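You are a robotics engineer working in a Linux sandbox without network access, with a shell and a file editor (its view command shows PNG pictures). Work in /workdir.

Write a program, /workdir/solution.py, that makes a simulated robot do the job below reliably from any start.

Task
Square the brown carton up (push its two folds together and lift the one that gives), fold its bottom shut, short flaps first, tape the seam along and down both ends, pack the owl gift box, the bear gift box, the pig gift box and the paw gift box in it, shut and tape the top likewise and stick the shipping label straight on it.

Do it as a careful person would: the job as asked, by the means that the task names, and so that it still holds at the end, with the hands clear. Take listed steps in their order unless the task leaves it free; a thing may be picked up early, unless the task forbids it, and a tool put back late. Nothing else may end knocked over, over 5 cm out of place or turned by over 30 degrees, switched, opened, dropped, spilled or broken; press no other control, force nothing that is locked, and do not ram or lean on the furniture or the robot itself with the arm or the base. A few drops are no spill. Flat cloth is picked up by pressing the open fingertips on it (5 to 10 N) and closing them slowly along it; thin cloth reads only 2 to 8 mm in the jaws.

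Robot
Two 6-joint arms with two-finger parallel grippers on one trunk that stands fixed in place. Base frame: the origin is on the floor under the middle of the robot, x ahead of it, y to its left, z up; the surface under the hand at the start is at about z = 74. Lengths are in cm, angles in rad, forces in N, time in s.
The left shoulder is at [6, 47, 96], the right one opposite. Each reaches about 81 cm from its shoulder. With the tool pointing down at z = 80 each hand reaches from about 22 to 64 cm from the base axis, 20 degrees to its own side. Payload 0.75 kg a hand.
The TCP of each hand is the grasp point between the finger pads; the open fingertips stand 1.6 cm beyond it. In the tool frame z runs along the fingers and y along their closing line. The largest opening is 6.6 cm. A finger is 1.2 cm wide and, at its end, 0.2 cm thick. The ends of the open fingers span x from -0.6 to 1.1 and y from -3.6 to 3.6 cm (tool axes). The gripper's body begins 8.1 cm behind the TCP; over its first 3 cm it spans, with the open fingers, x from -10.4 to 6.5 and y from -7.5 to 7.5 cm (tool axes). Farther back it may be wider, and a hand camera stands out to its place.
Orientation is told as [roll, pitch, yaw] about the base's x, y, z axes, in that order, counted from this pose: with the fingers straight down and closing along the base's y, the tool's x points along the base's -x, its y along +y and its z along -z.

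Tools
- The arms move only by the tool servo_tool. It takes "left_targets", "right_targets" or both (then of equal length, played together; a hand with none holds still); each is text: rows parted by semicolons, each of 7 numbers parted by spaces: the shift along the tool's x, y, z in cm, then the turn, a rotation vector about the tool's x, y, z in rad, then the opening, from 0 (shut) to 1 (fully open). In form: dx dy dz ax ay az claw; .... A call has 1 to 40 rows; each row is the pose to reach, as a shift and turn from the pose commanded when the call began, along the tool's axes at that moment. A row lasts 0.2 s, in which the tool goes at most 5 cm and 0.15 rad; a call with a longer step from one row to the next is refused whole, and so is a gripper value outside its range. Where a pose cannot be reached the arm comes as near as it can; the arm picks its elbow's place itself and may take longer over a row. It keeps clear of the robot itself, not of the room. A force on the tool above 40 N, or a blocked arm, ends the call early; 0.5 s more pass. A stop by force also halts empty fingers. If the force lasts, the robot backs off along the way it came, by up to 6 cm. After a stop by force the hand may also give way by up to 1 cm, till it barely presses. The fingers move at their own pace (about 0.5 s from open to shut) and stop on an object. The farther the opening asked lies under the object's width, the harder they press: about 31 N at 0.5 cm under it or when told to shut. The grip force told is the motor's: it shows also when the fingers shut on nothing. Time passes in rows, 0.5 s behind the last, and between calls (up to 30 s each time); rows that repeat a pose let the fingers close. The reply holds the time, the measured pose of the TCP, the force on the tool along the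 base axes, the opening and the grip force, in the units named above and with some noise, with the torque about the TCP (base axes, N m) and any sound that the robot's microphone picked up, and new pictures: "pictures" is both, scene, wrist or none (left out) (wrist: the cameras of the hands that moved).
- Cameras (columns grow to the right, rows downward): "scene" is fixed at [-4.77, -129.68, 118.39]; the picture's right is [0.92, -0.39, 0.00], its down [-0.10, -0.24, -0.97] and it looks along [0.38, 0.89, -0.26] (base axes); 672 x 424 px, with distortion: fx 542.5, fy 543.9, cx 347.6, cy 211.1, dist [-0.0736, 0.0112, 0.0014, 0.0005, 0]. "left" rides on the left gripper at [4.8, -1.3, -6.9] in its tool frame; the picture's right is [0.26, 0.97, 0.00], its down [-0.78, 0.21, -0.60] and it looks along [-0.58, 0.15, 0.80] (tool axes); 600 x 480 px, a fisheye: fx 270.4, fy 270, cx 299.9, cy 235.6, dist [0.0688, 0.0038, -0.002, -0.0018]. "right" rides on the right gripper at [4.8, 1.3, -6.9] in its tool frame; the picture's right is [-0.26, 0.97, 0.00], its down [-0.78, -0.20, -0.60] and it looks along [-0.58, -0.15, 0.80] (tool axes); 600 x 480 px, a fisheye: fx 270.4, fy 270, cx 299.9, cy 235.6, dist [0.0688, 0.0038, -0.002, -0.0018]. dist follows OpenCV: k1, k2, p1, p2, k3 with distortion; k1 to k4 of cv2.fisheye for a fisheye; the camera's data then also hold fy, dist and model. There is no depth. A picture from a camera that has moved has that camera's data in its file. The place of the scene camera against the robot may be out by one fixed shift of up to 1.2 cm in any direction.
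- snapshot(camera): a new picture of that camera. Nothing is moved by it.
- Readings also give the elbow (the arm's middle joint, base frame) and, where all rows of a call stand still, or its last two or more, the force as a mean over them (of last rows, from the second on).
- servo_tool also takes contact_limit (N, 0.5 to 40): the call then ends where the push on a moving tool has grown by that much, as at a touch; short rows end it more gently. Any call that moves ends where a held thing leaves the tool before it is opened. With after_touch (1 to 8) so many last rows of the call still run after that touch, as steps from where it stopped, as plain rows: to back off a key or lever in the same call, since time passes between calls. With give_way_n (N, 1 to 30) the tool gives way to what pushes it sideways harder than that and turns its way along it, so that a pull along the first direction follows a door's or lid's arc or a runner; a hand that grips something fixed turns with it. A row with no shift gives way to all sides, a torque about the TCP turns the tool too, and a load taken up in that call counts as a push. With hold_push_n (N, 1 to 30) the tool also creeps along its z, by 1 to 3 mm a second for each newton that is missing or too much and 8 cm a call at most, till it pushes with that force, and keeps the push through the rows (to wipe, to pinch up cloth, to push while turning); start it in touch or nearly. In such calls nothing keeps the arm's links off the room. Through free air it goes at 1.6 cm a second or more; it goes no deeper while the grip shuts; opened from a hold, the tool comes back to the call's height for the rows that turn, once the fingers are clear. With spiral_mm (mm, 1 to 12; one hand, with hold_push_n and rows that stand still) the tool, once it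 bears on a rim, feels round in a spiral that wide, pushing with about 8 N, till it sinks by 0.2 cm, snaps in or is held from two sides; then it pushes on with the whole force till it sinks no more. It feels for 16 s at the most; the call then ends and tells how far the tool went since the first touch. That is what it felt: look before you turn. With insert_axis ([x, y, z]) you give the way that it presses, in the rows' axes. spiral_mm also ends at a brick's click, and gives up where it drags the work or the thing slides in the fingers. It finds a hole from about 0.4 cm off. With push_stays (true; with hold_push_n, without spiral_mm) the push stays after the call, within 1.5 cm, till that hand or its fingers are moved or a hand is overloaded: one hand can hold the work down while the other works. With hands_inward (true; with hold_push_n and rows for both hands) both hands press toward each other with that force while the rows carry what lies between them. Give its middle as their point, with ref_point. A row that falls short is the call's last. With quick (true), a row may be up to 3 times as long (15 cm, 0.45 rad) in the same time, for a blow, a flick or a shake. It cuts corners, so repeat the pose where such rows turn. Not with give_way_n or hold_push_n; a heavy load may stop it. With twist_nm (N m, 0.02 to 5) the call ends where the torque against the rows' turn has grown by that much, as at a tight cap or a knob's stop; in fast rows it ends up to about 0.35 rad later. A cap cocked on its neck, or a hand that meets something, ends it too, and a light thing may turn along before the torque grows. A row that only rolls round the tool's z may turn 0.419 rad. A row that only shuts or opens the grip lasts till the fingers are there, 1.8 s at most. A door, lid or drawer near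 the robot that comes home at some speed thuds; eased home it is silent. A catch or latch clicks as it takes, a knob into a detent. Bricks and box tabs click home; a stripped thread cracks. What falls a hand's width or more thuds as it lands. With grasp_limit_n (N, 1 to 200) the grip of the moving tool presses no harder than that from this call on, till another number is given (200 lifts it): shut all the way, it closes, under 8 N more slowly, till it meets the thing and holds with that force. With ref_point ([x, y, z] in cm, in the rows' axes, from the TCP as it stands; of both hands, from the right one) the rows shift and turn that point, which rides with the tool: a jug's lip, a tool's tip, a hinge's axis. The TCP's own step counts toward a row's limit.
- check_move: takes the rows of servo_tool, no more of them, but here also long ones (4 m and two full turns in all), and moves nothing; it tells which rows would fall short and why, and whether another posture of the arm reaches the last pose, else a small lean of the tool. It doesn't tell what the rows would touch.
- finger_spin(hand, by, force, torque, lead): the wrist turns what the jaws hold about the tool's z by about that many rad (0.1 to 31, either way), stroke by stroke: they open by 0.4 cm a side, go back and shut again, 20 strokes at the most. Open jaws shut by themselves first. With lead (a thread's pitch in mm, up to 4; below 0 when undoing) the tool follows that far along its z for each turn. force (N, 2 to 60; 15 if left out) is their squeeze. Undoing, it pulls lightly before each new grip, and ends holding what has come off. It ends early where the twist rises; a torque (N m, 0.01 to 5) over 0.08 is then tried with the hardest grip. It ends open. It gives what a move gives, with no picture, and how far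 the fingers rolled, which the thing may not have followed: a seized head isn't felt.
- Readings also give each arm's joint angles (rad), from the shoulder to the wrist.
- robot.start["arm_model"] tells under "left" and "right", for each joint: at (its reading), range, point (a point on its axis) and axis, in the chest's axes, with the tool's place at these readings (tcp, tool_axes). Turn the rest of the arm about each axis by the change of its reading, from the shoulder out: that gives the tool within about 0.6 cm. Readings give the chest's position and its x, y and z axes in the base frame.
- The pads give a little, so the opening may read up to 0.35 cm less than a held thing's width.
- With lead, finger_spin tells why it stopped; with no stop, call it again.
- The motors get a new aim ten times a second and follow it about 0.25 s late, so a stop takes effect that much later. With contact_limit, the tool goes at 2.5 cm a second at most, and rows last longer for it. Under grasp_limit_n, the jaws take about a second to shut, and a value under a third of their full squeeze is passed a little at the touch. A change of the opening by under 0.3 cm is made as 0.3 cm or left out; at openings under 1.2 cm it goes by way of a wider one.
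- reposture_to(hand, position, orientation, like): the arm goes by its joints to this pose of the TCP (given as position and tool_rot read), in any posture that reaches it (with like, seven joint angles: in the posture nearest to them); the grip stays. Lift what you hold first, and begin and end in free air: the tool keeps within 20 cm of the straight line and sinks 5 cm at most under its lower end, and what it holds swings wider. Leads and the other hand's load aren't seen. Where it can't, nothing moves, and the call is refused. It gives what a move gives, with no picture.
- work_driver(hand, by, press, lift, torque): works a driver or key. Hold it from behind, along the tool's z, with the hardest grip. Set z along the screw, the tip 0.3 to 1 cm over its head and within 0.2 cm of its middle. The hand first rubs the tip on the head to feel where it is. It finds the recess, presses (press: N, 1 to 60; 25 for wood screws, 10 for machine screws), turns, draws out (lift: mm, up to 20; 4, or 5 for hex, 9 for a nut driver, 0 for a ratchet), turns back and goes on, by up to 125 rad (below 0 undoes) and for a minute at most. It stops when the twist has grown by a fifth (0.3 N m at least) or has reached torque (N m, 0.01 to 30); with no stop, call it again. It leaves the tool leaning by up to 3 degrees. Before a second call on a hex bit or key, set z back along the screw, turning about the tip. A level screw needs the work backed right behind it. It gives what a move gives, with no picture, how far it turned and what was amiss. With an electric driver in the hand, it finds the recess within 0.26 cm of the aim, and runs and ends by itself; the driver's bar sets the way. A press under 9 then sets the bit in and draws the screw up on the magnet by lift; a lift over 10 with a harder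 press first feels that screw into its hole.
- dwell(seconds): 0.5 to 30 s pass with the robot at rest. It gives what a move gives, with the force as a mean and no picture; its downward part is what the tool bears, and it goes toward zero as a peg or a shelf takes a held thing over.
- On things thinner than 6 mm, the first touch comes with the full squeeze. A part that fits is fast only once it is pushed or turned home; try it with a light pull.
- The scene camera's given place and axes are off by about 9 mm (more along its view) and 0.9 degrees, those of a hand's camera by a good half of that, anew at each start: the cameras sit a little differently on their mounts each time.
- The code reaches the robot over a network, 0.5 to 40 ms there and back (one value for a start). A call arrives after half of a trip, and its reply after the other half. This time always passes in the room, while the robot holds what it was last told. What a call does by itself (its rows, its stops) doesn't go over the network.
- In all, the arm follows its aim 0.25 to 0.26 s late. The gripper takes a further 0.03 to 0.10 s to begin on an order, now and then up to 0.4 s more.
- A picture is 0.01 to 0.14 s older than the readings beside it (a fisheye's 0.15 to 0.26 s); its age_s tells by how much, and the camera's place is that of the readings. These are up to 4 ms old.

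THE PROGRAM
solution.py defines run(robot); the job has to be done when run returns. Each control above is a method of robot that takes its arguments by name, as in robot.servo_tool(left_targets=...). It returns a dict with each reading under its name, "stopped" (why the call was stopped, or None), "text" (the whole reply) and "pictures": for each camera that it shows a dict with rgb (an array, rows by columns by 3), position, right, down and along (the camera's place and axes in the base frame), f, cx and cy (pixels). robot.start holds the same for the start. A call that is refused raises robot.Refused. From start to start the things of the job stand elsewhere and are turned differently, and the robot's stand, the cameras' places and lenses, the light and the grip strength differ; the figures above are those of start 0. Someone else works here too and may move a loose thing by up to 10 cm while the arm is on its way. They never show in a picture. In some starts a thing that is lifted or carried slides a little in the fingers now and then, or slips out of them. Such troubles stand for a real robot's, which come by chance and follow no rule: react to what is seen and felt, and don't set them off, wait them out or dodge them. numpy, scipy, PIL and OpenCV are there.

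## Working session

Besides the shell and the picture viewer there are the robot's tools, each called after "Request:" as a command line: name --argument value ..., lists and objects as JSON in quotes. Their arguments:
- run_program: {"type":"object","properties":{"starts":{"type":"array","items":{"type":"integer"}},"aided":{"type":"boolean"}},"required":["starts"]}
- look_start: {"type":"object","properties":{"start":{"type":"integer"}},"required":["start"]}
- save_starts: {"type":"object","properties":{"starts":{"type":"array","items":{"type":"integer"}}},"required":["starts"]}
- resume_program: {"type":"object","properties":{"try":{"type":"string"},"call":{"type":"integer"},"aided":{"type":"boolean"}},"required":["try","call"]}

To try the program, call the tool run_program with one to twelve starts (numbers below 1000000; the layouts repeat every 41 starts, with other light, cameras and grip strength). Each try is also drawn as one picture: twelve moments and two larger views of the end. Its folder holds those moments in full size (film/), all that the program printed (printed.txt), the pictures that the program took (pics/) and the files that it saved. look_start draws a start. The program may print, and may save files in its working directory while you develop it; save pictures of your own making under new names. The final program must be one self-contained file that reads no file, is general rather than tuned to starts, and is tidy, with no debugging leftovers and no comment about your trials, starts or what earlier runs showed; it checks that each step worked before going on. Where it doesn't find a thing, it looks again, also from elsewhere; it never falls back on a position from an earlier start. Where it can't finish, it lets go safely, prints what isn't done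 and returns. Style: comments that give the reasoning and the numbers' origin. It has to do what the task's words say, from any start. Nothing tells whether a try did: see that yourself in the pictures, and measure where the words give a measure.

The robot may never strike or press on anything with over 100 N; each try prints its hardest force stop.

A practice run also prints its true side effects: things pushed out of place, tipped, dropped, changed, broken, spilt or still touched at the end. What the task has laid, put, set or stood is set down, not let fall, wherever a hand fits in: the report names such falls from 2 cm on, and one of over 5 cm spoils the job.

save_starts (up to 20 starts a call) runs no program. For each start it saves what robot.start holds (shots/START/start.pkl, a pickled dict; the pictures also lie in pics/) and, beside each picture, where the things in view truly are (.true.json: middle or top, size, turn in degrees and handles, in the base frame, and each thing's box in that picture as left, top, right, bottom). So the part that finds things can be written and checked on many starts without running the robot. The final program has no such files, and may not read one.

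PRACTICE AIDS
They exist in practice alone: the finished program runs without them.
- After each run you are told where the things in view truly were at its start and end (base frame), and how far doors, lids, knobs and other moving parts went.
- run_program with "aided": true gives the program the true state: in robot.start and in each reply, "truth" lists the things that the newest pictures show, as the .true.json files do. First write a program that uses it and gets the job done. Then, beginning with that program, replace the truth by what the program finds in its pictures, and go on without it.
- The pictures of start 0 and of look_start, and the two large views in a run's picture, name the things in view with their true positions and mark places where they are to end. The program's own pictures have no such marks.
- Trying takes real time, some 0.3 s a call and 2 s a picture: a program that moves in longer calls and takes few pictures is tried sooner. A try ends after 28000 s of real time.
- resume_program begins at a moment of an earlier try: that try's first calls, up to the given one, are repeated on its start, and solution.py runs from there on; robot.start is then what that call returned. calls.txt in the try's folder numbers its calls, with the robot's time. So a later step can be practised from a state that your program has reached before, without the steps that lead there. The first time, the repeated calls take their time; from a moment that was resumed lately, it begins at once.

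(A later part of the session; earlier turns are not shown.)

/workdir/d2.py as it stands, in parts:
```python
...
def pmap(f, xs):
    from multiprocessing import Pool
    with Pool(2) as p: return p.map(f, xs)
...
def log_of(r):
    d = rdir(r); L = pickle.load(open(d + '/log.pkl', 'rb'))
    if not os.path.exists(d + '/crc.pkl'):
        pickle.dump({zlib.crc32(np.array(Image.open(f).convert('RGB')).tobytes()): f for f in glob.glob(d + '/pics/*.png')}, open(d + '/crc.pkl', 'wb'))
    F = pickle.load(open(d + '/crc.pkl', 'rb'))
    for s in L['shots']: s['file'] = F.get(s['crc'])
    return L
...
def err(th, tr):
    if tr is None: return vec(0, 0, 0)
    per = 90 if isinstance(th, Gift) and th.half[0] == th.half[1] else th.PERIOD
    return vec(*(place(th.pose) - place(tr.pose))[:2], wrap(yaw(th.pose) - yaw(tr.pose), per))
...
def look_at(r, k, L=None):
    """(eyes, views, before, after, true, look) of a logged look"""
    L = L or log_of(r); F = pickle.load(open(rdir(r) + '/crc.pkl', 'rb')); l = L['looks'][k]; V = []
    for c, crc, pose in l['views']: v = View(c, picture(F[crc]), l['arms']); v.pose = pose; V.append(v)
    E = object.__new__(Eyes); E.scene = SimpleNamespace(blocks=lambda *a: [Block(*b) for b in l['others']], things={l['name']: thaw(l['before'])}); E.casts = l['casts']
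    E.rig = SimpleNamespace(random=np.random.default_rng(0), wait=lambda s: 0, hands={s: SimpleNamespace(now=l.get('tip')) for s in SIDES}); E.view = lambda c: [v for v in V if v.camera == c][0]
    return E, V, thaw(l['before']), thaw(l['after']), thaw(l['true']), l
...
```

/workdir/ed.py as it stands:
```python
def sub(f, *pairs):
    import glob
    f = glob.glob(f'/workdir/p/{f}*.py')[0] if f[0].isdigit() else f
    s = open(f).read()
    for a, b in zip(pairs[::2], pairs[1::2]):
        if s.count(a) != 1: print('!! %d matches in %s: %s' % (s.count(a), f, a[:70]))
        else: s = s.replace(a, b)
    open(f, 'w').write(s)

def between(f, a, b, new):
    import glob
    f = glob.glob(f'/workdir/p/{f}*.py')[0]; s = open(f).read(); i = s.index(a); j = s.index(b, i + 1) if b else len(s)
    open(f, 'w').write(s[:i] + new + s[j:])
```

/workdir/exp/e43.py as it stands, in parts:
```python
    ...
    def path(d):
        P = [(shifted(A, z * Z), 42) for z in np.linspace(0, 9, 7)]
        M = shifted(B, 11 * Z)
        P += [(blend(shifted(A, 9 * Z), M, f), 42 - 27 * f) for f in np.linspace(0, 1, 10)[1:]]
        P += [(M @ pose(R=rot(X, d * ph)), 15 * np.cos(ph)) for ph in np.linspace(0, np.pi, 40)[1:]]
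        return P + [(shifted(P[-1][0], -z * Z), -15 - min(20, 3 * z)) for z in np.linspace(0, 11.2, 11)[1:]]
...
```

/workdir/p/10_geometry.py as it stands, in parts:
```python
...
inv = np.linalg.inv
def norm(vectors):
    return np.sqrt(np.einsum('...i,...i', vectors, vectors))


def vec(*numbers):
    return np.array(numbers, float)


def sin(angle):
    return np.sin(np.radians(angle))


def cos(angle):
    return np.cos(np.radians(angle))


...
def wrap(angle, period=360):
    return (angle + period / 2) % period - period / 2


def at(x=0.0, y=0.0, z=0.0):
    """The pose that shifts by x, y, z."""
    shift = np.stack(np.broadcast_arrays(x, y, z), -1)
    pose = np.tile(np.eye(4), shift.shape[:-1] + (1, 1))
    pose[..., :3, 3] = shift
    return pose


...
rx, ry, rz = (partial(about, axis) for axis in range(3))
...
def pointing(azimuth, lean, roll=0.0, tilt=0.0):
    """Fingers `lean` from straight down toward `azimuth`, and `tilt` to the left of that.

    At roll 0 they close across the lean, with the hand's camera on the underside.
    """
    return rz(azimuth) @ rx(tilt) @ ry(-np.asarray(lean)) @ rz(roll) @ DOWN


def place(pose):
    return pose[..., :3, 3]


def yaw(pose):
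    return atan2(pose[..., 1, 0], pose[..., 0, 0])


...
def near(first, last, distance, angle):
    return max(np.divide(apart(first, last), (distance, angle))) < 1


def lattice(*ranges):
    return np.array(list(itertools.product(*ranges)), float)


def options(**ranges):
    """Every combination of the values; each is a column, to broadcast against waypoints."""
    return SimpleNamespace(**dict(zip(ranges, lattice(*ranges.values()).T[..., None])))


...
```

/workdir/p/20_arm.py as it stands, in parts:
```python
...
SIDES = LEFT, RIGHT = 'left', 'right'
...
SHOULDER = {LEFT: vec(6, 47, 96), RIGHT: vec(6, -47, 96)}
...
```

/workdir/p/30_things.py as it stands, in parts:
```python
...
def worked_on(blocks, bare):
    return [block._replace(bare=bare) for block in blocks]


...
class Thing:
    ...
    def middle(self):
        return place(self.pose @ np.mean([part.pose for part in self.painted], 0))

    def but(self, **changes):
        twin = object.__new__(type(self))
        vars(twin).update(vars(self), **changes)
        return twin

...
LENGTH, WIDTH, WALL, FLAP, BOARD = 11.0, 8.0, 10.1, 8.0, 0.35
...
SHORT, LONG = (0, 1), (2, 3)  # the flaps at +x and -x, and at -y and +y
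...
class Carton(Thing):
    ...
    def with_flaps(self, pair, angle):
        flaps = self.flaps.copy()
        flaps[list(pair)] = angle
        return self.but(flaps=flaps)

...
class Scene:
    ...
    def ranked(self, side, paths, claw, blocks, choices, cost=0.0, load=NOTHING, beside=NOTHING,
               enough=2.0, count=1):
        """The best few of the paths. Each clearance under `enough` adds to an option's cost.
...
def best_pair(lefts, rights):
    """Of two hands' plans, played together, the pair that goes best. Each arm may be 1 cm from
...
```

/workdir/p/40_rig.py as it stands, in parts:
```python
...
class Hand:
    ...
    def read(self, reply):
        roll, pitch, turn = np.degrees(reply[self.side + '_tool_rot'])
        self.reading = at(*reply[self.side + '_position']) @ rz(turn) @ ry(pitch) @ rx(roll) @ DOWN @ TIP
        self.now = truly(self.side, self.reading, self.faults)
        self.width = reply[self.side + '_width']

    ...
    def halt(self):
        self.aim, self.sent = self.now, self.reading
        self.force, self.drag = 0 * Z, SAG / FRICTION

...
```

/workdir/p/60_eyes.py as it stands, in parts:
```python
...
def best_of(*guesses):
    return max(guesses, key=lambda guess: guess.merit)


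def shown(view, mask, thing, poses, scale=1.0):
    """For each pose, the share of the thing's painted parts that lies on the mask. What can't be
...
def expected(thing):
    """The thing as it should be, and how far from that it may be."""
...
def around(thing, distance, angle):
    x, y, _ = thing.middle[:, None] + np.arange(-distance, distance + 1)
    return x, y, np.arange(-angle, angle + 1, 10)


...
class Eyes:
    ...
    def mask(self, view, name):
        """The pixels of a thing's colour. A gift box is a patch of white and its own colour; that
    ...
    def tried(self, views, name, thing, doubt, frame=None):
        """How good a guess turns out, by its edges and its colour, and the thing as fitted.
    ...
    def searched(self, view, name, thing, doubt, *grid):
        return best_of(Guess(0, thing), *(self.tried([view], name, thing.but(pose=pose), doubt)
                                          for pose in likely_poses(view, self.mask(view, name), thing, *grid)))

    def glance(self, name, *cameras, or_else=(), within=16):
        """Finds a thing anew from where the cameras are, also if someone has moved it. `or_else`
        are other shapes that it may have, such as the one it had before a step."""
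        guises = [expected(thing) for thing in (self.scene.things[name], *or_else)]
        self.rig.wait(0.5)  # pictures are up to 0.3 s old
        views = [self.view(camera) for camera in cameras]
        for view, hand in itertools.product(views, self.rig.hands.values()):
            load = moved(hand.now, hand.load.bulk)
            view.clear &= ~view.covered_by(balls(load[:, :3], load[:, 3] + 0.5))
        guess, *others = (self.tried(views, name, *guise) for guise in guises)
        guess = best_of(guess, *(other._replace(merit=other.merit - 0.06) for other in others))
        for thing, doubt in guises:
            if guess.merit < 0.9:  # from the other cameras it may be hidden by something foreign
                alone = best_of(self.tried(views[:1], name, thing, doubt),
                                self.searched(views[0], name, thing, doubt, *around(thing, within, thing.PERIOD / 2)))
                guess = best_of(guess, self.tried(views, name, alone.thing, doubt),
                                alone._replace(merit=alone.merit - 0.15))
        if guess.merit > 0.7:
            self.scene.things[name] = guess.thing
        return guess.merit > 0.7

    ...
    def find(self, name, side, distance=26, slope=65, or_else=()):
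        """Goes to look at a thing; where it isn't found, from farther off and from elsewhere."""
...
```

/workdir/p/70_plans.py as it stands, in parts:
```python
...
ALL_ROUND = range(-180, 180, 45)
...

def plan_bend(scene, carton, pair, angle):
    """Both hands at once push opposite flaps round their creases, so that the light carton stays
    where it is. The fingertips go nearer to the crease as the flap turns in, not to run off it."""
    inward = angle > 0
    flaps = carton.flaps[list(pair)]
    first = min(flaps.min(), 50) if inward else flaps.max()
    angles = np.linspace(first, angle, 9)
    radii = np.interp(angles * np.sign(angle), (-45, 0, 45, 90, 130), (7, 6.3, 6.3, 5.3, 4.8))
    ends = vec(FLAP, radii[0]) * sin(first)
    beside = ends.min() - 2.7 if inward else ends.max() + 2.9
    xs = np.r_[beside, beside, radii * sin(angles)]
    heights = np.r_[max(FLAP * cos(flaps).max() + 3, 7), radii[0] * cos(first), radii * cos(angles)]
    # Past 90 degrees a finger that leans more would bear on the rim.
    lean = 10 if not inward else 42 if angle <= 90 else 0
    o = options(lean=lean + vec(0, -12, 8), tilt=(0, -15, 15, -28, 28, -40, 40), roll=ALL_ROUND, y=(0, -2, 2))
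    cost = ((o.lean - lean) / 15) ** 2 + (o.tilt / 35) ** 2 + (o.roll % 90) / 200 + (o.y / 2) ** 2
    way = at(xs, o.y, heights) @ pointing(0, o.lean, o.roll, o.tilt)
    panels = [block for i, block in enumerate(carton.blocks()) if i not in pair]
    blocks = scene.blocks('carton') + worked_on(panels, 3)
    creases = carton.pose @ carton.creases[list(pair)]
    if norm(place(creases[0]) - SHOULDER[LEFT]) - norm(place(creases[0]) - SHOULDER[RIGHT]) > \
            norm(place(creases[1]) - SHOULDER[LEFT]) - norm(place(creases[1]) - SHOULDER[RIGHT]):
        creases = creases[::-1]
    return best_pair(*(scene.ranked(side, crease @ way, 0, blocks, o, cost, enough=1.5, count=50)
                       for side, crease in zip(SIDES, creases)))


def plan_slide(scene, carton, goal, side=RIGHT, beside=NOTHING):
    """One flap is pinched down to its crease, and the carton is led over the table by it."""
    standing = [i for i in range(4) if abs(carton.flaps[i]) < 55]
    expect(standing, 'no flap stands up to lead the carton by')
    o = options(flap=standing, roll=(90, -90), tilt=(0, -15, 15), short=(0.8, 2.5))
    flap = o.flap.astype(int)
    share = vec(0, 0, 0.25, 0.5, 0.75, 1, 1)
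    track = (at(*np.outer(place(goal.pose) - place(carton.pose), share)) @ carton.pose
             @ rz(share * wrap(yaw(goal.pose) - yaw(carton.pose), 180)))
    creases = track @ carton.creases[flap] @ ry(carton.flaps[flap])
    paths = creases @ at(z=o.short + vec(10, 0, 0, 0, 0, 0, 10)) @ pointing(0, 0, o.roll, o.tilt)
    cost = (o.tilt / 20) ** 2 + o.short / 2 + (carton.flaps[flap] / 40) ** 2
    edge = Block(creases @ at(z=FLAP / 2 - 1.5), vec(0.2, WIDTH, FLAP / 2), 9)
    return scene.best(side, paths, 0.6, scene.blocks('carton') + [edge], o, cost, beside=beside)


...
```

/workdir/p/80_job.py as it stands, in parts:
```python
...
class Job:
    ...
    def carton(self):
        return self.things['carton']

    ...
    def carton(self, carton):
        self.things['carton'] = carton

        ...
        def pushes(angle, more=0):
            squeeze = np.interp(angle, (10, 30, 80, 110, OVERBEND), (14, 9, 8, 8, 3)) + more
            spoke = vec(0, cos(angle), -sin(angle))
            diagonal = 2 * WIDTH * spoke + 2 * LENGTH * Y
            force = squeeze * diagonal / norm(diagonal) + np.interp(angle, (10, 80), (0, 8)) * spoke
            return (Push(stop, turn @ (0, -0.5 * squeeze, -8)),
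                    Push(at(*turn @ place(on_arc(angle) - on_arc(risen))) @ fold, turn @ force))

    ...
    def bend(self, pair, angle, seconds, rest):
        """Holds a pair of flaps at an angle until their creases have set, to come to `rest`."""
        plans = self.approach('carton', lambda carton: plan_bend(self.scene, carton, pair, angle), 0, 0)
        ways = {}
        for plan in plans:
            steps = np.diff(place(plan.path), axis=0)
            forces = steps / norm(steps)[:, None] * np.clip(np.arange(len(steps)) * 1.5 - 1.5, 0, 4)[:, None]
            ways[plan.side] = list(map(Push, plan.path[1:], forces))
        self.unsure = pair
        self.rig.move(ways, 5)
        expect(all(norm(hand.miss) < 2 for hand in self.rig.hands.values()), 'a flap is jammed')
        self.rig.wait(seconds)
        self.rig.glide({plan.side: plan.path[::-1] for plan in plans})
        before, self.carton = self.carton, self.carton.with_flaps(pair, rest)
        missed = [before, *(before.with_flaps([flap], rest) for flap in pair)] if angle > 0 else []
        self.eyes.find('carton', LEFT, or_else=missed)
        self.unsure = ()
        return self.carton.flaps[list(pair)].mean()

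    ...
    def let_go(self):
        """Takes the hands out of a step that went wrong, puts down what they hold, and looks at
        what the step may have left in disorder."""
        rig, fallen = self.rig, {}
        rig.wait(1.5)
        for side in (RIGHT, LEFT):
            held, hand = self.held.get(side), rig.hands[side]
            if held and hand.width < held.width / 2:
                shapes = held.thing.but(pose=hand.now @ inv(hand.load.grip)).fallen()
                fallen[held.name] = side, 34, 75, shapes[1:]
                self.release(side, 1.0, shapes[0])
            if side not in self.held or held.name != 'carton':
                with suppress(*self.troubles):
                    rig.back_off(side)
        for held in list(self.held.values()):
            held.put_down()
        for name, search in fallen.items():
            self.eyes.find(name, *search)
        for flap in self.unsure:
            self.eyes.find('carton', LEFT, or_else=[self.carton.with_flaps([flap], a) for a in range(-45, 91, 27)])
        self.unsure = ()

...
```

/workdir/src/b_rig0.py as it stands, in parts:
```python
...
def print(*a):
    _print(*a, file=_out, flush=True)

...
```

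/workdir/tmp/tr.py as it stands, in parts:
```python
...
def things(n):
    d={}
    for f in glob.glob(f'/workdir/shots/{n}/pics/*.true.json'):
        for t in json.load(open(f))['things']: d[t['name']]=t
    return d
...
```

View /workdir/tmp/a.png

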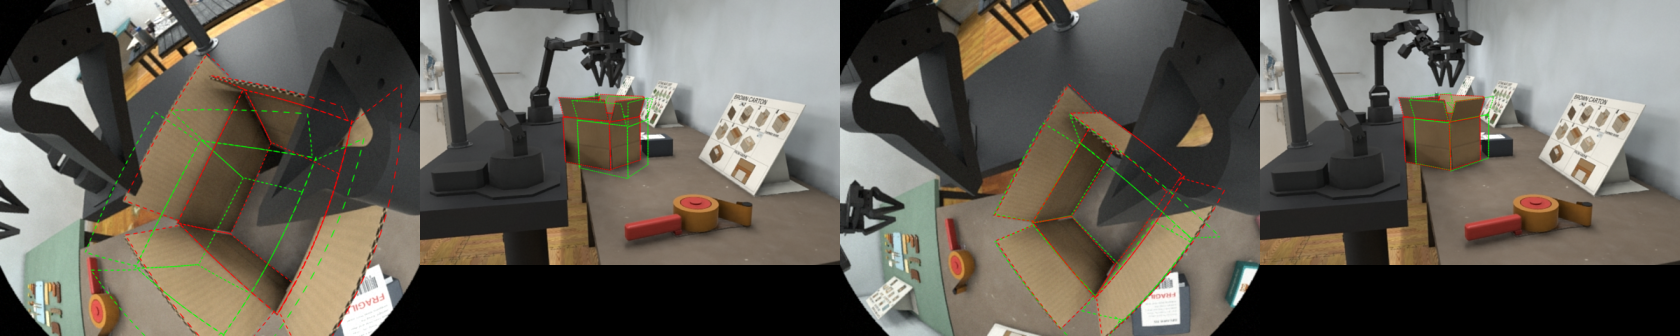

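```bash
cd /workdir && sed -n '1,75p' p/50_view.py; cat p/55_fit.py; sed -n '/^class Thing/,/^class Gift/p' p/30_things.py; grep -n "def hidden" -A14 p/*.py | cut -d- -f3-
```

```text
# ==== Seeing ======================================================================================

class View:
    """One picture and its camera, whose frame has x to the right, y down and z ahead."""

    def __init__(self, camera, picture, arms=NOTHING):
        self.camera, self.rgb = camera, np.asarray(picture['rgb'])
        u, _, vt = np.linalg.svd(np.column_stack([picture[k] for k in ('right', 'down', 'along')]))
        self.pose = at(*picture['position'])
        self.pose[:3, :3] = u @ vt
        self.focal = vec(picture['f'], picture.get('fy', picture['f']))
        self.centre = vec(picture['cx'], picture['cy'])
        # Either kind of lens as a table: a ray's angle from the axis, and its radius in the picture.
        k = vec(*picture.get('dist', [0] * 5))
        if picture.get('model') == 'fisheye':
            self.angles = np.linspace(0, 1.5, 300)
            self.radii = self.angles * np.polyval([*k[::-1], 1], self.angles ** 2)
        else:
            self.angles = np.linspace(0, 0.95, 300)
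            self.radii = np.tan(self.angles) * np.polyval([k[1], k[0], 1], np.tan(self.angles) ** 2)
        self.clear = ~self.hidden_by(arms)

    @property
    @lru_cache(maxsize=3)
    def colour(self):
        """Red and blue against green, and brightness. In logarithms, shade changes only the last."""
        r, g, b = np.moveaxis(np.log(cv2.GaussianBlur(np.float32(self.rgb), (0, 0), 0.8) + 8), -1, 0)
        return np.dstack([r - g, b - g, (r + g + b) / 3])

    @property
    @lru_cache(maxsize=3)
    def slopes(self):
        """The colour's change from pixel to pixel, scaled so that 1 stands well out of the grain."""
        slopes = np.array(np.gradient(self.colour * np.float32((1.5, 1.5, 1)), axis=(1, 0)))
        return slopes / max(1.5 * np.median(norm(slopes)[:, self.clear]), 0.012)

    def project(self, points, pose=None):
        p = apply(inv(self.pose if pose is None else pose), points)
        radius = norm(p[..., :2]) + 1e-9
        scale = np.interp(np.arctan2(radius, p[..., 2]), self.angles, self.radii) / radius
        return p[..., :2] * scale[..., None] * self.focal + self.centre

    def rays(self, pixels):
        """Unit vectors through pixels, in the camera's frame."""
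        flat = (pixels - self.centre) / self.focal
        radius = norm(flat)[..., None] + 1e-9
        angle = np.interp(radius, self.radii, self.angles)
        return np.concatenate([flat / radius * np.sin(angle), np.cos(angle)], -1)

    @staticmethod
    def sample(image, pixels):
        """The image's values at these pixels, 0 outside it."""
        count = pixels.size // 2
        rows = np.resize(np.float32(pixels), (count // 256 + 1, 256, 2))
        values = cv2.remap(np.asarray(image, np.float32), rows, None, cv2.INTER_LINEAR)
        return values.reshape(len(rows) * 256, -1)[:count].reshape(pixels.shape[:-1] + image.shape[2:])

    def covered_by(self, bulk):
        """The pixels that these balls cover."""
        rows, columns = self.rgb.shape[:2]
        rays = self.rays(np.dstack(np.meshgrid(np.arange(2, columns, 4), np.arange(2, rows, 4))))
        centres = apply(inv(self.pose), bulk[:, :3])
        limits = np.sqrt(np.maximum(norm(centres) ** 2 - bulk[:, 3] ** 2, 0))
        return cv2.resize(np.uint8((rays @ centres.T > limits).any(-1)), (columns, rows)) > 0

    def hidden_by(self, arms):
        """The dark grey pixels where the arms should be, and those beyond the lens's rim."""
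        rows, columns = self.rgb.shape[:2]
        distance = norm(arms[:, :3] - place(self.pose))
        arms = balls(arms[:, :3], arms[:, 3] + 0.5 + 0.05 * distance)[distance > arms[:, 3] + 2]
        dark = self.colour[..., 2] < np.percentile(self.colour[..., 2], 70) - 0.55
        dark &= norm(self.colour[..., :2]) < 0.3
        rim = self.rays(np.dstack(np.meshgrid(range(columns), range(rows))))[..., 2] < cos(60)
        return ndimage.binary_dilation(self.covered_by(arms) & dark | rim, iterations=5, border_value=1)

# ---- Fitting an outline to a picture's edges

def hidden(eye, points, blocks):
    """Which points lie behind a block. Blocks are shrunk a little, not to hide their own edges."""
    behind = np.zeros(len(points), bool)
    for block in blocks:
        start, *ends = apply(inv(block.pose), np.vstack([eye, points]))
        half = np.maximum(block.half - 0.25, 0.001)
        low, high = ((sign * half - start) / (ends - start + 1e-9) for sign in (-1, 1))
        enter, leave = np.minimum(low, high).max(1), np.maximum(low, high).min(1)
        behind |= (0 < enter) & (enter < leave) & (enter < 1 - 0.5 / norm(ends - start))
    return behind


def edges_across(view, pixels, tangents, reach):
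    """For each point of an outline and each pixel's step across it, how surely there is an edge
    that runs the same way. A faint crease counts nearly as much as a stark edge."""
    normals = tangents[:, ::-1] * (1, -1)
    grid = (pixels + np.multiply.outer(np.arange(-reach, reach + 1), normals)
            + np.multiply.outer(vec(-3, -1, 1, 3), tangents)[:, None])
    du, dv = (view.sample(slope, grid).mean(0) for slope in view.slopes)
    across, along = (norm(du * way[:, :1] + dv * way[:, 1:]).T for way in (normals, tangents))
    peaks = (across == ndimage.maximum_filter1d(across, 3)) & (view.sample(view.clear, grid[1]).T > 0.5)
    return peaks * np.maximum(across ** 3 - 5 * across * along ** 2, 0) / (across ** 3 + 1)


def settle(edges, levers, weights, so_far, starts, blurs):
    """Lets each start climb to where most points lie on edges, first on blurred ones. `levers`
    tell how far the unknowns, which are scaled to a spread of 1, move each point across its edge.
    Where edges are dense, as in print, meeting one proves little."""
    reach, points = edges.shape[1] // 2, np.arange(len(edges))
    clutter = 0.12 + 2.5 * ndimage.gaussian_filter1d(edges, 10, mode='constant')
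    for blur in blurs:
        gain = np.log1p(ndimage.gaussian_filter1d(edges / clutter, blur, mode='constant') * 2.5 * blur)
        gain[:, [0, 1, -2, -1]] = 0
        pull = np.gradient(gain, axis=1)
        ease = inv(levers.T * weights @ levers / blur ** 2 + np.eye(starts.shape[1]))
        for _ in range(8):
            steps = np.clip(np.rint(starts @ levers.T).astype(int) + reach, 0, 2 * reach)
            starts = starts + 1.5 * (pull[points, steps] * weights @ levers - so_far - starts) @ ease
    return starts[np.argmax(gain[points, steps] @ weights - norm(so_far + starts) ** 2 / 2)]


class Sight:
    """The dashes of a thing's outline that a picture shows, if it was taken from `pose`.
    `others` are further blocks that may hide them."""

    def __init__(self, view, pose, thing, others):
        dashes = apply(thing.pose, thing.outline.reshape(-1, 3)).reshape(-1, 2, 3)
        pixels = view.project(dashes.mean(1), pose)
        facing = ~hidden(place(pose), dashes.mean(1), others + thing.blocks())
        seen = facing & (view.sample(view.clear, pixels) > 0.5)
        spans = (view.project(dashes[:, 1], pose) - view.project(dashes[:, 0], pose))[seen]
        self.view, self.share = view, seen.sum() / max(facing.sum(), 1)
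        self.seen, self.pixels = seen, pixels[seen]
        self.tangents = spans / np.maximum(norm(spans), 1e-6)[:, None]
        # Neighbouring dashes err alike, so only about every 4 cm or 20 pixels tell something new.
        self.weights = np.minimum(norm(spans) / 20, norm(dashes[:, 1] - dashes[:, 0])[seen] / 4)

    def shifts(self, pose, thing):
        """By how many pixels each dash moves across itself if camera and thing are so instead."""
        pixels = self.view.project(apply(thing.pose, thing.outline.mean(1)[self.seen]), pose)
        return ((pixels - self.pixels) * self.tangents[:, ::-1] * (1, -1)).sum(1)


def slopes(function, values):
    return np.transpose([function(values + 0.01 * unit) for unit in np.eye(len(values))]
                        - function(values)) / 0.01


def fit_outline(view, model, others, mean, spread, random):
    """Improves a Gaussian belief by one picture. `model` gives, for values of the unknowns, the
    camera's pose and the thing.

    Returns the new mean and covariance, the share of the outline that is in sight, and the share
    of that which lies on edges.
    """
    root, change = np.linalg.cholesky(spread + 1e-10 * np.eye(len(mean))), np.zeros(len(mean))
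    for reach, blurs, count in ((48, (7, 4, 2.5, 1.5), 200), (24, (4, 2.5, 1.5), 80), (10, (1.3,), 1)):
        sight = Sight(view, *model(mean + root @ change), others)
        if len(sight.pixels) < 8:
            return mean, spread, 0, 0
        levers = slopes(lambda change: sight.shifts(*model(mean + root @ change)), change)
        edges = edges_across(view, sight.pixels, sight.tangents, reach)
        starts = random.normal(size=(count, len(mean))) * np.linspace(0, reach / 40, count)[:, None]
        step = settle(edges, levers, sight.weights, change, starts, blurs)
        change = change + step
    steps = np.clip(np.rint(levers @ step).astype(int) + reach, 0, 2 * reach)
    met = ndimage.maximum_filter1d(edges, 5)[np.arange(len(edges)), steps]
    left = inv(levers.T * sight.weights * met @ levers / 1.5 ** 2 + np.eye(len(mean)))
    return mean + root @ change, root @ left @ root.T, sight.share, np.average(met, weights=sight.weights)


class Thing:
    """Something with a pose. Its blocks (`parts`), the edges that can be seen on it (`outline`) and
    the blocks that bear its colour (`painted`) are given in its own frame."""
    parts = ()
    painted = property(lambda self: self.parts)
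    PERIOD = 180  # turned by so much, it looks the same
    CLEAR = 0.8  # about this share of its outline shows as edges in a picture
    WEIGHT, BALANCE, CONTACT = 0.0, 0 * Z, 0 * Z  # where a held thing is heavy, or pushed with

    def __init__(self, pose):
        self.pose = pose

    @property
    def upright(self):
        return self.pose[2, 2] > 0.7

    @property
    def middle(self):
        return place(self.pose @ np.mean([part.pose for part in self.painted], 0))

    def but(self, **changes):
        twin = object.__new__(type(self))
        vars(twin).update(vars(self), **changes)
        return twin

    def blocks(self):
        return [part._replace(pose=self.pose @ part.pose) for part in self.parts]

    def fallen(self):
        """The thing on the table under where it is, in each of the ways in which it can rest."""
        ground = at(*place(self.pose)[:2], TABLE) @ rz(yaw(self.pose))
        return [self.but(pose=ground @ rest) for rest in self.rests]

    def varied(self, change, frame):
        """The thing shifted and turned by six numbers, in the given frame."""
        return self.but(pose=frame @ from_steps(change[:6]) @ inv(frame) @ self.pose)


GIFT_SIZES = {'owl': (9.2, 5.4, 4.2), 'bear': (7.0, 5.0, 3.2),
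              'pig': (5.2, 5.2, 3.4), 'paw': (5.2, 5.2, 2.8)}


class Gift(Thing):
p/50_view.py:66:    def hidden_by(self, arms):
        """The dark grey pixels where the arms should be, and those beyond the lens's rim."""
        rows, columns = self.rgb.shape[:2]
        distance = norm(arms[:, :3] - place(self.pose))
        arms = balls(arms[:, :3], arms[:, 3] + 0.5 + 0.05 * distance)[distance > arms[:, 3] + 2]
        dark = self.colour[..., 2] < np.percentile(self.colour[..., 2], 70) - 0.55
        dark &= norm(self.colour[..., :2]) < 0.3
        rim = self.rays(np.dstack(np.meshgrid(range(columns), range(rows))))[..., 2] < cos(60)
        return ndimage.binary_dilation(self.covered_by(arms) & dark | rim, iterations=5, border_value=1)


def robust_fit(terms, values, guess, scale):
    """Least squares that go on from a guess and leave out the values far from it."""
    for _ in range(8):
        misses = ((values - guess) / scale).reshape(len(values), -1)

p/55_fit.py:3:def hidden(eye, points, blocks):
    """Which points lie behind a block. Blocks are shrunk a little, not to hide their own edges."""
    behind = np.zeros(len(points), bool)
    for block in blocks:
        start, *ends = apply(inv(block.pose), np.vstack([eye, points]))
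        half = np.maximum(block.half - 0.25, 0.001)
        low, high = ((sign * half - start) / (ends - start + 1e-9) for sign in (-1, 1))
        enter, leave = np.minimum(low, high).max(1), np.maximum(low, high).min(1)
        behind |= (0 < enter) & (enter < leave) & (enter < 1 - 0.5 / norm(ends - start))
    return behind


def edges_across(view, pixels, tangents, reach):
    """For each point of an outline and each pixel's step across it, how surely there is an edge
    that runs the same way. A faint crease counts nearly as much as a stark edge."""
```

```bash
cd /workdir && export OMP_NUM_THREADS=1 OPENBLAS_NUM_THREADS=1 && cat > tmp/bench_move.py <<'E'
exec(open('d2.py').read())
cases=[]
for n in (2,6,7,22,26):
    L=log_of((89,n)); last=None
    for k,l in enumerate(L['looks']):
        if l['name']=='carton' and l['true'] is not None and l['true'][0]=='Carton' and l['kind']=='glance': cases.append((n,k))
cases=cases[::3]
LOGS={}
def setup(c, flaps=True):
    n,k=c; r=(89,n); L=LOGS.setdefault(n,None) or log_of(r); LOGS[n]=L
    E,V,b,a,t,l=look_at(r,k,L); E.rig.hands={}
    rnd=np.random.default_rng(n*1000+k); d=rnd.uniform(4,10); az=rnd.uniform(0,360)
    m=at(*a.middle)
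    g=a if near(a.pose,t.pose,1.5,5) else t
    p=g.but(pose=at(d*cos(az),d*sin(az))@m@rz(rnd.uniform(-20,20))@inv(m)@g.pose)
    return E,V,p,g
def good(x,t): return bool(norm(err(x,t)[:2])<1 and abs(err(x,t)[2])<5)
def f(c):
    E,V,p,t=setup(c); th,doubt=expected(p); o=[]
    def add(g,t0): o.append((good(g.thing,t),g.merit,time.time()-t0))
    t0=time.time(); add(E.tried(V,'carton',*expected(t)),t0)
    for v in (V[0],V[-1]):
        t0=time.time(); g=E.searched(v,'carton',th,doubt,*around(th,16,90)); add(E.tried(V,'carton',g.thing,doubt),t0)
    t0=time.time(); wide=doubt*np.r_[4,4,1,1,1,2,np.ones(5)]
    g=E.tried(V[::-1],'carton',th,wide); add(E.tried(V,'carton',th.but(pose=g.thing.pose),doubt),t0)
    t0=time.time(); xs,ys,turns=around(th,16,90); middle=th.middle
    poses=(at(*lattice(xs,ys,[middle[2]]).T)[:,None]@rz(turns)@at(*-middle)@th.pose).reshape(-1,4,4)
    S=[np.array([np.concatenate([shown(v,E.mask(v,'carton'),th,some,s) for some in np.array_split(poses,3)]) for s in (1,1.5)]) for v in V]
    for sc in (sum(2*s[0]-s[1] for s in S), sum(s[0] for s in S)):
        sc=sc.copy(); G=[]
        for _ in range(6):
            best=poses[sc.argmax()]; sc[(norm(place(poses)-place(best))<5)&(np.abs(wrap(yaw(poses)-yaw(best)))<19)]=-9
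            G.append(E.tried(V,'carton',th.but(pose=best),doubt))
        add(best_of(*G),t0)
    return c,''.join(v.camera[0] for v in V),o
if __name__=='__main__':
    R=pmap(f,cases); A=np.array([r[2] for r in R],float); print(len(R),A[:,:,0].sum(0),A[:,:,2].mean(0))
    for c,cams,o in R:
        if sum(x[0] for x in o)<5: print(c,cams,*['%s%.2f'%('+' if g else '-',m) for g,m,_ in o])
E
timeout 570 python3 tmp/bench_move.py
```

```text
83 [83. 63. 81. 74. 79. 79.] [0.49 1.6  1.7  0.92 3.82 6.61]
(2, 47) lrs +0.97 -0.38 +0.98 +0.98 -0.41 -0.38
(2, 61) ls +0.86 -0.32 +0.87 +0.86 -0.67 +0.87
(22, 17) rs +0.94 -0.47 +0.96 -0.60 +0.94 +0.94
(26, 74) ls +0.75 -0.32 -0.55 +0.75 -0.62 -0.62
(26, 98) ls +0.86 -0.45 +0.86 -0.53 +0.87 +0.87
```

```bash
cd /workdir && export OMP_NUM_THREADS=1 OPENBLAS_NUM_THREADS=1 && cat > tmp/e.py <<'E'
from ed import *
sub('60', '''        for thing, doubt in guises:
            if guess.merit < 0.9:  # from the other cameras it may be hidden by something foreign
                alone = best_of(self.tried(views[:1], name, thing, doubt),
                                self.searched(views[0], name, thing, doubt, *around(thing, within, thing.PERIOD / 2)))
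                guess = best_of(guess, self.tried(views, name, alone.thing, doubt),
                                alone._replace(merit=alone.merit - 0.15))
''', '''        for (thing, doubt), view in itertools.product(guises, views):
            if guess.merit < 0.9:
                alone = best_of(self.tried([view], name, thing, doubt),
                                self.searched(view, name, thing, doubt, *around(thing, within, thing.PERIOD / 2)))
                guess = best_of(guess, self.tried(views, name, alone.thing, doubt))
                if view is views[0]:  # from the others it may be hidden by something foreign
                    guess = best_of(guess, alone._replace(merit=alone.merit - 0.15))
''')
sub('80', '''        for flap in self.unsure:
            self.eyes.find('carton', LEFT, or_else=[self.carton.with_flaps([flap], a) for a in range(-45, 91, 27)])
''', '''        if self.unsure:
            self.eyes.find('carton', LEFT, or_else=[self.carton.with_flaps(self.unsure, angles)
                                                    for angles in lattice(*[(-40, -10, 20, 55, 90)] * 2)])
''')
E
PYTHONPATH=. python3 tmp/e.py; cat > tmp/bench_move2.py <<'E'
exec(open('tmp/bench_move.py').read().split("def good")[0])
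cases=[]
for n in (2,6,7,11,18,22,26):
    L=log_of((89,n))
    for k,l in enumerate(L['looks']):
        if l['true'] is not None and l['kind']=='glance' and l['name']!='label' and (l['true'][0]!='Carton' or k%3==1): cases.append((n,k))
cases=cases[::2]
def f(c):
    E,V,p,t=setup(c); name,=E.scene.things; E.scene.things[name]=p
    ok=E.glance(name,*[v.camera for v in V]); e=err(E.scene.things[name],t)
    return c,name,type(t).__name__,''.join(v.camera[0] for v in V),ok,e
R=pmap(f,cases); print(len(R))
for r in R:
    if not r[4] or norm(r[5][:2])>.8 or abs(r[5][2])>5: print(*r)
r=(89,7); L=log_of(r); b0=look_at(r,24,L)[2]
def g(k):
    E,V,b,a,t,l=look_at(r,k,L); E.rig.hands={}; E.scene.things['carton']=b0; t0=time.time()
    ok=E.glance('carton',*[v.camera for v in V],or_else=[b0.with_flaps(SHORT,a) for a in lattice(*[(-40,-10,20,55,90)]*2)],within=18)
    c=E.scene.things['carton']; return k,ok,err(c,t),c.flaps.round(),t.flaps.round(),round(time.time()-t0)
for o in pmap(g,[24,25,26,27,34,40,46]): print(*o)
E
timeout 570 python3 tmp/bench_move2.py
```

```text
157
(6, 13) carton Flat rs True [-0.43  0.82  0.51]
(6, 49) carton Carton ls False [0.45 4.37 0.33]
(18, 22) carton Carton lrs False [-4.57 -7.14 18.42]
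(22, 3) pig Gift ls True [-0.98 -0.03 -0.77]
(22, 6) paw Gift ls True [-1.01 -0.05 -0.95]
(22, 9) bear Gift ls True [-1.02  0.02  0.15]
(22, 53) pig Gift ls True [-0.92 -0.16 -0.9 ]
(22, 61) paw Gift ls True [-1.09 -0.03 -0.6 ]
(22, 69) bear Gift ls True [-0.9  -0.1   0.24]
(22, 75) bear Gift l True [-0.99 -0.08 -0.92]
(26, 39) gun Gun rs True [ 3.22 -2.32 17.43]
(26, 46) gun Gun rs True [ 2.4  -3.84 20.02]
24 True [-0.01 -0.31 -0.37] [ 27. -22. -29. -20.] [ 28. -20. -27. -16.] 17
25 True [ 0.08 -0.29 -0.16] [ 10. -21. -27. -18.] [-20.  28. -16. -27.] 17
26 True [ 0.13 -0.09 -0.63] [ 28. -21. -28. -17.] [-20.  28. -16. -27.] 15
27 True [ 0.16 -0.25  0.04] [ 28. -20. -27. -17.] [-20.  28. -16. -27.] 17
34 True [ 0.11 -0.37 -0.57] [ 62.   2. -28. -19.] [ 27.   3. -27. -17.] 12
40 True [ 0.11 -0.44 -0.11] [ 13. -10. -31. -20.] [ 24. -10. -27. -17.] 16
46 True [ 0.16 -0.44 -0.49] [  3.   6. -29. -19.] [ 25.   6. -27. -17.] 12
```

```bash
cd /workdir && export OMP_NUM_THREADS=1 OPENBLAS_NUM_THREADS=1 && cat > tmp/e.py <<'E'
from ed import *
between('70', 'def plan_bend(', 'def plan_slide(', '''def flap_way(flap, other, angle):
    """A fingertip's way from above and beside a flap round its crease, in the crease's frame. It
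    goes nearer to the crease as the flap turns in, not to run off it.

    If the two flaps stand unlike, pushing both would shove the carton aside. Then the one that is
    further in goes first, and pins the carton down for the other."""
    if angle < 0:
        stages = np.linspace(max(flap, other), angle, 4)
    elif min(flap, other) > 45 or abs(flap - other) < 15:
        stages = np.linspace(min(flap, other, 50), angle, 4)
    else:
        stages = (min(flap, 50), 90, 90, angle) if flap > other else (flap, flap, 90, angle)
    angles = np.interp(np.linspace(0, 3, 10), range(4), stages)
    radii = np.interp(angles * np.sign(angle), (-45, 0, 45, 90, 130), (7, 6.3, 6.3, 5.3, 4.8))
    ends = vec(FLAP, radii[0]) * sin(angles[0])
    beside = ends.min() - 2.7 if angle > 0 else ends.max() + 2.9
    above = max(FLAP * cos(flap) + 3, FLAP * cos(other) + 3, 7)
    return at(np.r_[beside, beside, radii * sin(angles)], 0,
              np.r_[above, radii[0] * cos(angles[0]), radii * cos(angles)])


def plan_bend(scene, carton, pair, angle):
    """Both hands at once push opposite flaps, so that the light carton stays where it is."""
    # Past 90 degrees a finger that leans more would bear on the rim.
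    lean = 10 if angle < 0 else 42 if angle <= 90 else 0
    o = options(lean=lean + vec(0, -12, 8), tilt=(0, -15, 15, -28, 28, -40, 40), roll=ALL_ROUND, y=(0, -2, 2))
    cost = ((o.lean - lean) / 15) ** 2 + (o.tilt / 35) ** 2 + (o.roll % 90) / 200 + (o.y / 2) ** 2
    hands = at(0, o.y) @ pointing(0, o.lean, o.roll, o.tilt)
    panels = [block for i, block in enumerate(carton.blocks()) if i not in pair]
    blocks = scene.blocks('carton') + worked_on(panels, 3)
    creases = carton.pose @ carton.creases
    leftness = norm(place(creases) - SHOULDER[RIGHT]) - norm(place(creases) - SHOULDER[LEFT])
    pair = sorted(pair, key=lambda flap: -leftness[flap])
    return best_pair(*(
        scene.ranked(side, creases[flaps[0]] @ flap_way(*carton.flaps[flaps], angle) @ hands, 0,
                     blocks, o, cost, enough=1.5, count=50)
        for side, flaps in zip(SIDES, (pair, pair[::-1]))))


''')
sub('80', '''            forces = steps / norm(steps)[:, None] * np.clip(np.arange(len(steps)) * 1.5 - 1.5, 0, 4)[:, None]
            ways[plan.side] = list(map(Push, plan.path[1:], forces))
''', '''            pushes = np.clip(1.35 * np.arange(-1, len(steps) - 1), 0, 4) / np.maximum(norm(steps), 0.1)
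            ways[plan.side] = list(map(Push, plan.path[1:], steps * pushes[:, None]))
''')
E
PYTHONPATH=. python3 tmp/e.py; cat ed.py; grep -n "def plan_slide" -B3 p/70_plans.py; python3 - <<'E'
exec(open('/workdir/d2.py').read())
L=log_of((89,7)); print(L['states'].keys(), {k:v.get('n') for k,v in L['states'].items()})
E
sed -n '60,99p' dev_job.py | cut -c1-250;  sed -n '119,200p' dev_job.py | cut -c1-250; cat mk.py
```

```text
def sub(f, *pairs):
    import glob
    f = glob.glob(f'/workdir/p/{f}*.py')[0] if f[0].isdigit() else f
    s = open(f).read()
    for a, b in zip(pairs[::2], pairs[1::2]):
        if s.count(a) != 1: print('!! %d matches in %s: %s' % (s.count(a), f, a[:70]))
        else: s = s.replace(a, b)
    open(f, 'w').write(s)

def between(f, a, b, new):
    import glob
    f = glob.glob(f'/workdir/p/{f}*.py')[0]; s = open(f).read(); i = s.index(a); j = s.index(b, i + 1) if b else len(s)
    open(f, 'w').write(s[:i] + new + s[j:])
226-        for side, flaps in zip(SIDES, (pair, pair[::-1]))))
227-
228-
229:def plan_slide(scene, carton, goal, side=RIGHT, beside=NOTHING):
dict_keys([0, 'cal', 1, 2, 3, 4, 5]) {0: None, 'cal': None, 1: None, 2: None, 3: None, 4: None, 5: None}
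def grip(self, side, claw, *a):
    w = _grip(self, side, claw, *a)
    if claw == 0 and not QUIET: say('  width', w, 'miss', self.hands[side].miss)
    return w
def press(self, side, pose, *a):
    f = _press(self, side, pose, *a)
    if not QUIET or apart(f, pose)[0] > .6: say('  press', side, place(f) - place(pose))
    return f
Eyes.view, Eyes.tried, Eyes.glance, Eyes.grip_on, Eyes.survey, Job.approach, Rig.grip, Rig.press = view, tried, glance, grip_on, survey, approach, grip, press
def freeze(x): return (type(x).__name__, {k: v for k, v in vars(x).items() if k != 'parts'}) if isinstance(x, Thing) else x
def thaw(x):
    if not isinstance(x, tuple): return x
    if x[0] == 'Gift': return Gift(x[1]['pose'], 2 * x[1]['half'])
    t = object.__new__(globals()[x[0]]); vars(t).update(x[1]); return t
KEPT = ('folding', 'taping', 'packing', 'packer', 'needed')
def save(job):
    return dict(call=DEV.n, t=DEV.t, things={k: freeze(v) for k, v in job.things.items()}, map=(job.scene.edge, job.scene.bare), eyes=(dict(job.eyes.mounts), job.eyes.casts), job={k: freeze(getattr(job, k)) for k in KEPT},
        hands={s: {k: v for k, v in vars(h).items() if k != 'load'} for s, h in job.rig.hands.items()})
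def restore(job, S):
    DEV.n = S['call']; job.things.update({k: thaw(v) for k, v in S['things'].items()}); job.scene.edge, job.scene.bare = S['map']; job.eyes.mounts, job.eyes.casts = S['eyes']
    for k, v in S['job'].items(): setattr(job, k, thaw(v))
    for s, h in job.rig.hands.items(): vars(h).update(S['hands'][s])
_einit = Eyes.__init__
def einit(self, rig):
    if RESUME: self.rig, self.scene, self.views = rig, rig.scene, []
    else: _einit(self, rig)
Eyes.__init__ = einit
_steps = Job.steps
def steps(job):
    if RESUME: restore(job, pickle.loads(zlib.decompress(RESUME)))
    def wrapped(k, title, step):
        def go():
            DEV.states.setdefault(k, save(job)); say('==', k, title)
            try: step()
            except job.troubles as e: say('TROUBLE', e, '<', ' '.join(f'{f.name}:{f.lineno}' for f in traceback.extract_tb(e.__traceback__)[1:-1])); raise
        return title, go
    return [wrapped(k, *s) for k, s in enumerate(_steps(job)) if FIRST <= k <= LAST]
Job.steps = steps
_run = run
def run(robot): dev_run(Proxy(robot), _run)
"""mk.py [final] | mk.py [from=RUN:STEP] [last=K] [rescue=1] [quiet=1] [add=file]"""
import sys, glob, pickle, zlib, py_compile
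A = dict(a.split('=') if '=' in a else (a, 1) for a in sys.argv[1:])
s = ''.join(open(f).read() for f in sorted(glob.glob('/workdir/p/[1-8]*.py')))
if 'final' not in A:
    res, first = None, 0
    if 'from' in A:
        r, first = A['from'].split(':'); d = glob.glob('/workdir/runs/' + (r.replace('.', '_start') if '.' in r else r + '*'))[0]; S = pickle.load(open(d + '/log.pkl', 'rb'))['states'][int(first)]
        res = zlib.compress(pickle.dumps(S)); print('resume', d.split('/')[-1], 'call', S['call'])
    s += ''.join(open('/workdir/' + f).read() for f in ['truth.py', 'dev_log.py', 'dev_job.py'] + ([A['add']] if 'add' in A else []))
    s += f"\nRESUME = {res!r}\nFIRST, LAST, RESCUE, QUIET = {first}, {A.get('last', 99)}, {A.get('rescue', 0)}, {A.get('quiet', 0)}\n"
open('/workdir/solution.py', 'w').write(s); py_compile.compile('/workdir/solution.py', doraise=True)
```

```bash
cd /workdir && cat > tmp/add_re.py <<'E'
_restore = restore
def restore(job, S):
    _restore(job, S)
    for h in job.rig.hands.values(): h.read(job.rig.robot.start); h.halt(); h.claw = 0
    job.carton = job.carton.with_flaps(LONG, -22); job.unsure = SHORT; job.let_go()
E
python3 mk.py from=089.7:5 last=6 add=tmp/add_re.py; sed -n 230,234p runs/089_start7/calls.txt
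```

```text
resume 089_start7 call 202
230 477.3 s dwell
231 481.0 s servo_tool
232 484.7 s servo_tool
233 487.3 s servo_tool
234 489.0 s servo_tool
```

Request:
resume_program --try "089_start7" --call 232 --aided true

```text
start 7: the program ran to its end; ended at 662 s after 62 calls; force stops 0; side effects: none; picture: runs/092_start7/film.png
truly, at the start (base frame, cm): brown carton middle [41.5, -18.0, 74.2], turned -90.0 degrees; owl gift box middle [45.4, 19.7, 76.1], turned 169.0 degrees; brown carton inside top [37.0, -18.0, 82.3], turned -90.0 degrees; bear gift box middle [30.8, 16.7, 75.6], turned 104.0 degrees; pig gift box middle [44.1, -1.3, 75.7], turned 10.0 degrees; paw gift box middle [41.7, 8.1, 75.4], turned -12.0 degrees; shipping label middle [53.5, 6.5, 81.5], turned -90.0 degrees; brown carton left bottom flap middle [32.8, -15.0, 74.8], turned to 0.0 degrees (shut 90.0, open 0.0); brown carton front bottom flap middle [32.4, -18.0, 74.2], turned to 0.0 degrees (shut 90.0, open 0.0); brown carton left wall middle [41.5, -15.0, 74.8], turned to 2.0 degrees (shut 90.0, open 0.0); brown carton back bottom flap middle [32.4, -34.0, 75.1], turned to 0.0 degrees (shut 90.0, open 0.0); brown carton back wall middle [41.5, -34.0, 75.1], turned to 178.0 degrees (shut 90.0, open 0.0); brown carton right bottom flap middle [32.7, -37.0, 74.5], turned to -0.0 degrees (shut 90.0, open 0.0); brown carton right wall middle [41.5, -37.0, 74.5], turned to 2.0 degrees (shut 90.0, open 0.0); brown carton left top flap middle [50.2, -15.0, 74.8], turned to 0.0 degrees (shut 90.0, open 0.0); brown carton front top flap middle [50.6, -18.0, 74.2], turned to 0.0 degrees (shut 90.0, open 0.0)
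truly, at the end (base frame, cm): brown carton middle [40.5, -0.9, 87.1], turned 141.0 degrees; owl gift box middle [55.9, 25.8, 76.1], turned 160.0 degrees; bear gift box middle [33.8, 30.2, 75.6], turned 120.0 degrees; pig gift box middle [44.1, 33.7, 75.7], turned 20.0 degrees; paw gift box middle [55.9, 37.9, 75.4], turned -31.0 degrees; shipping label middle [53.5, 6.5, 81.5], turned -90.0 degrees; brown carton back bottom flap middle [31.9, -10.8, 94.6], turned to 53.4 degrees (shut 90.0, open 0.0); brown carton back wall middle [29.8, -13.3, 87.1], turned to 91.7 degrees (shut 90.0, open 0.0); brown carton left bottom flap middle [40.8, -11.5, 91.3], turned to 96.9 degrees (shut 90.0, open 0.0); little owl middle [31.5, 46.0, 75.9], turned -90.0 degrees; brown carton left wall middle [43.8, -14.1, 87.1], turned to 88.3 degrees (shut 90.0, open 0.0); picket fence middle [39.5, 47.5, 75.9], turned -90.0 degrees; brown carton front bottom flap middle [38.4, -3.4, 94.6], turned to 53.5 degrees (shut 90.0, open 0.0); brown carton back top flap middle [29.9, -13.3, 78.0], turned to 1.7 degrees (shut 90.0, open 0.0); brown carton right bottom flap middle [29.5, -2.7, 91.7], turned to 92.1 degrees (shut 90.0, open 0.0); brown carton left top flap middle [43.8, -14.1, 78.4], turned to -0.0 degrees (shut 90.0, open 0.0)
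truly, parts that move: brown carton left bottom flap turns from 90 (shut) to 0 (open) degrees: 0 at the start, -44.5 to 158.9 on the way, 96.9 at the end; brown carton front bottom flap turns from 90 (shut) to 0 (open) degrees: 0 at the start, -50 to 90.5 on the way, 53.5 at the end; brown carton left wall turns from 90 (shut) to 0 (open) degrees: 2 at the start, 2 to 98.8 on the way, 88.3 at the end; brown carton back bottom flap turns from 90 (shut) to 0 (open) degrees: 0 at the start, -33.5 to 90.4 on the way, 53.4 at the end; brown carton back wall turns from 90 (shut) to 0 (open) degrees: 178 at the start, 81.2 to 178 on the way, 91.7 at the end; brown carton right bottom flap turns from 90 (shut) to 0 (open) degrees: -0 at the start, -0 to 151.1 on the way, 92.1 at the end; brown carton right wall turns from 90 (shut) to 0 (open) degrees: 2 at the start, 2 to 98.8 on the way, 88.3 at the end; brown carton left top flap turns from 90 (shut) to 0 (open) degrees: 0 at the start, 0 to 0 on the way, -0 at the end
Done.
```

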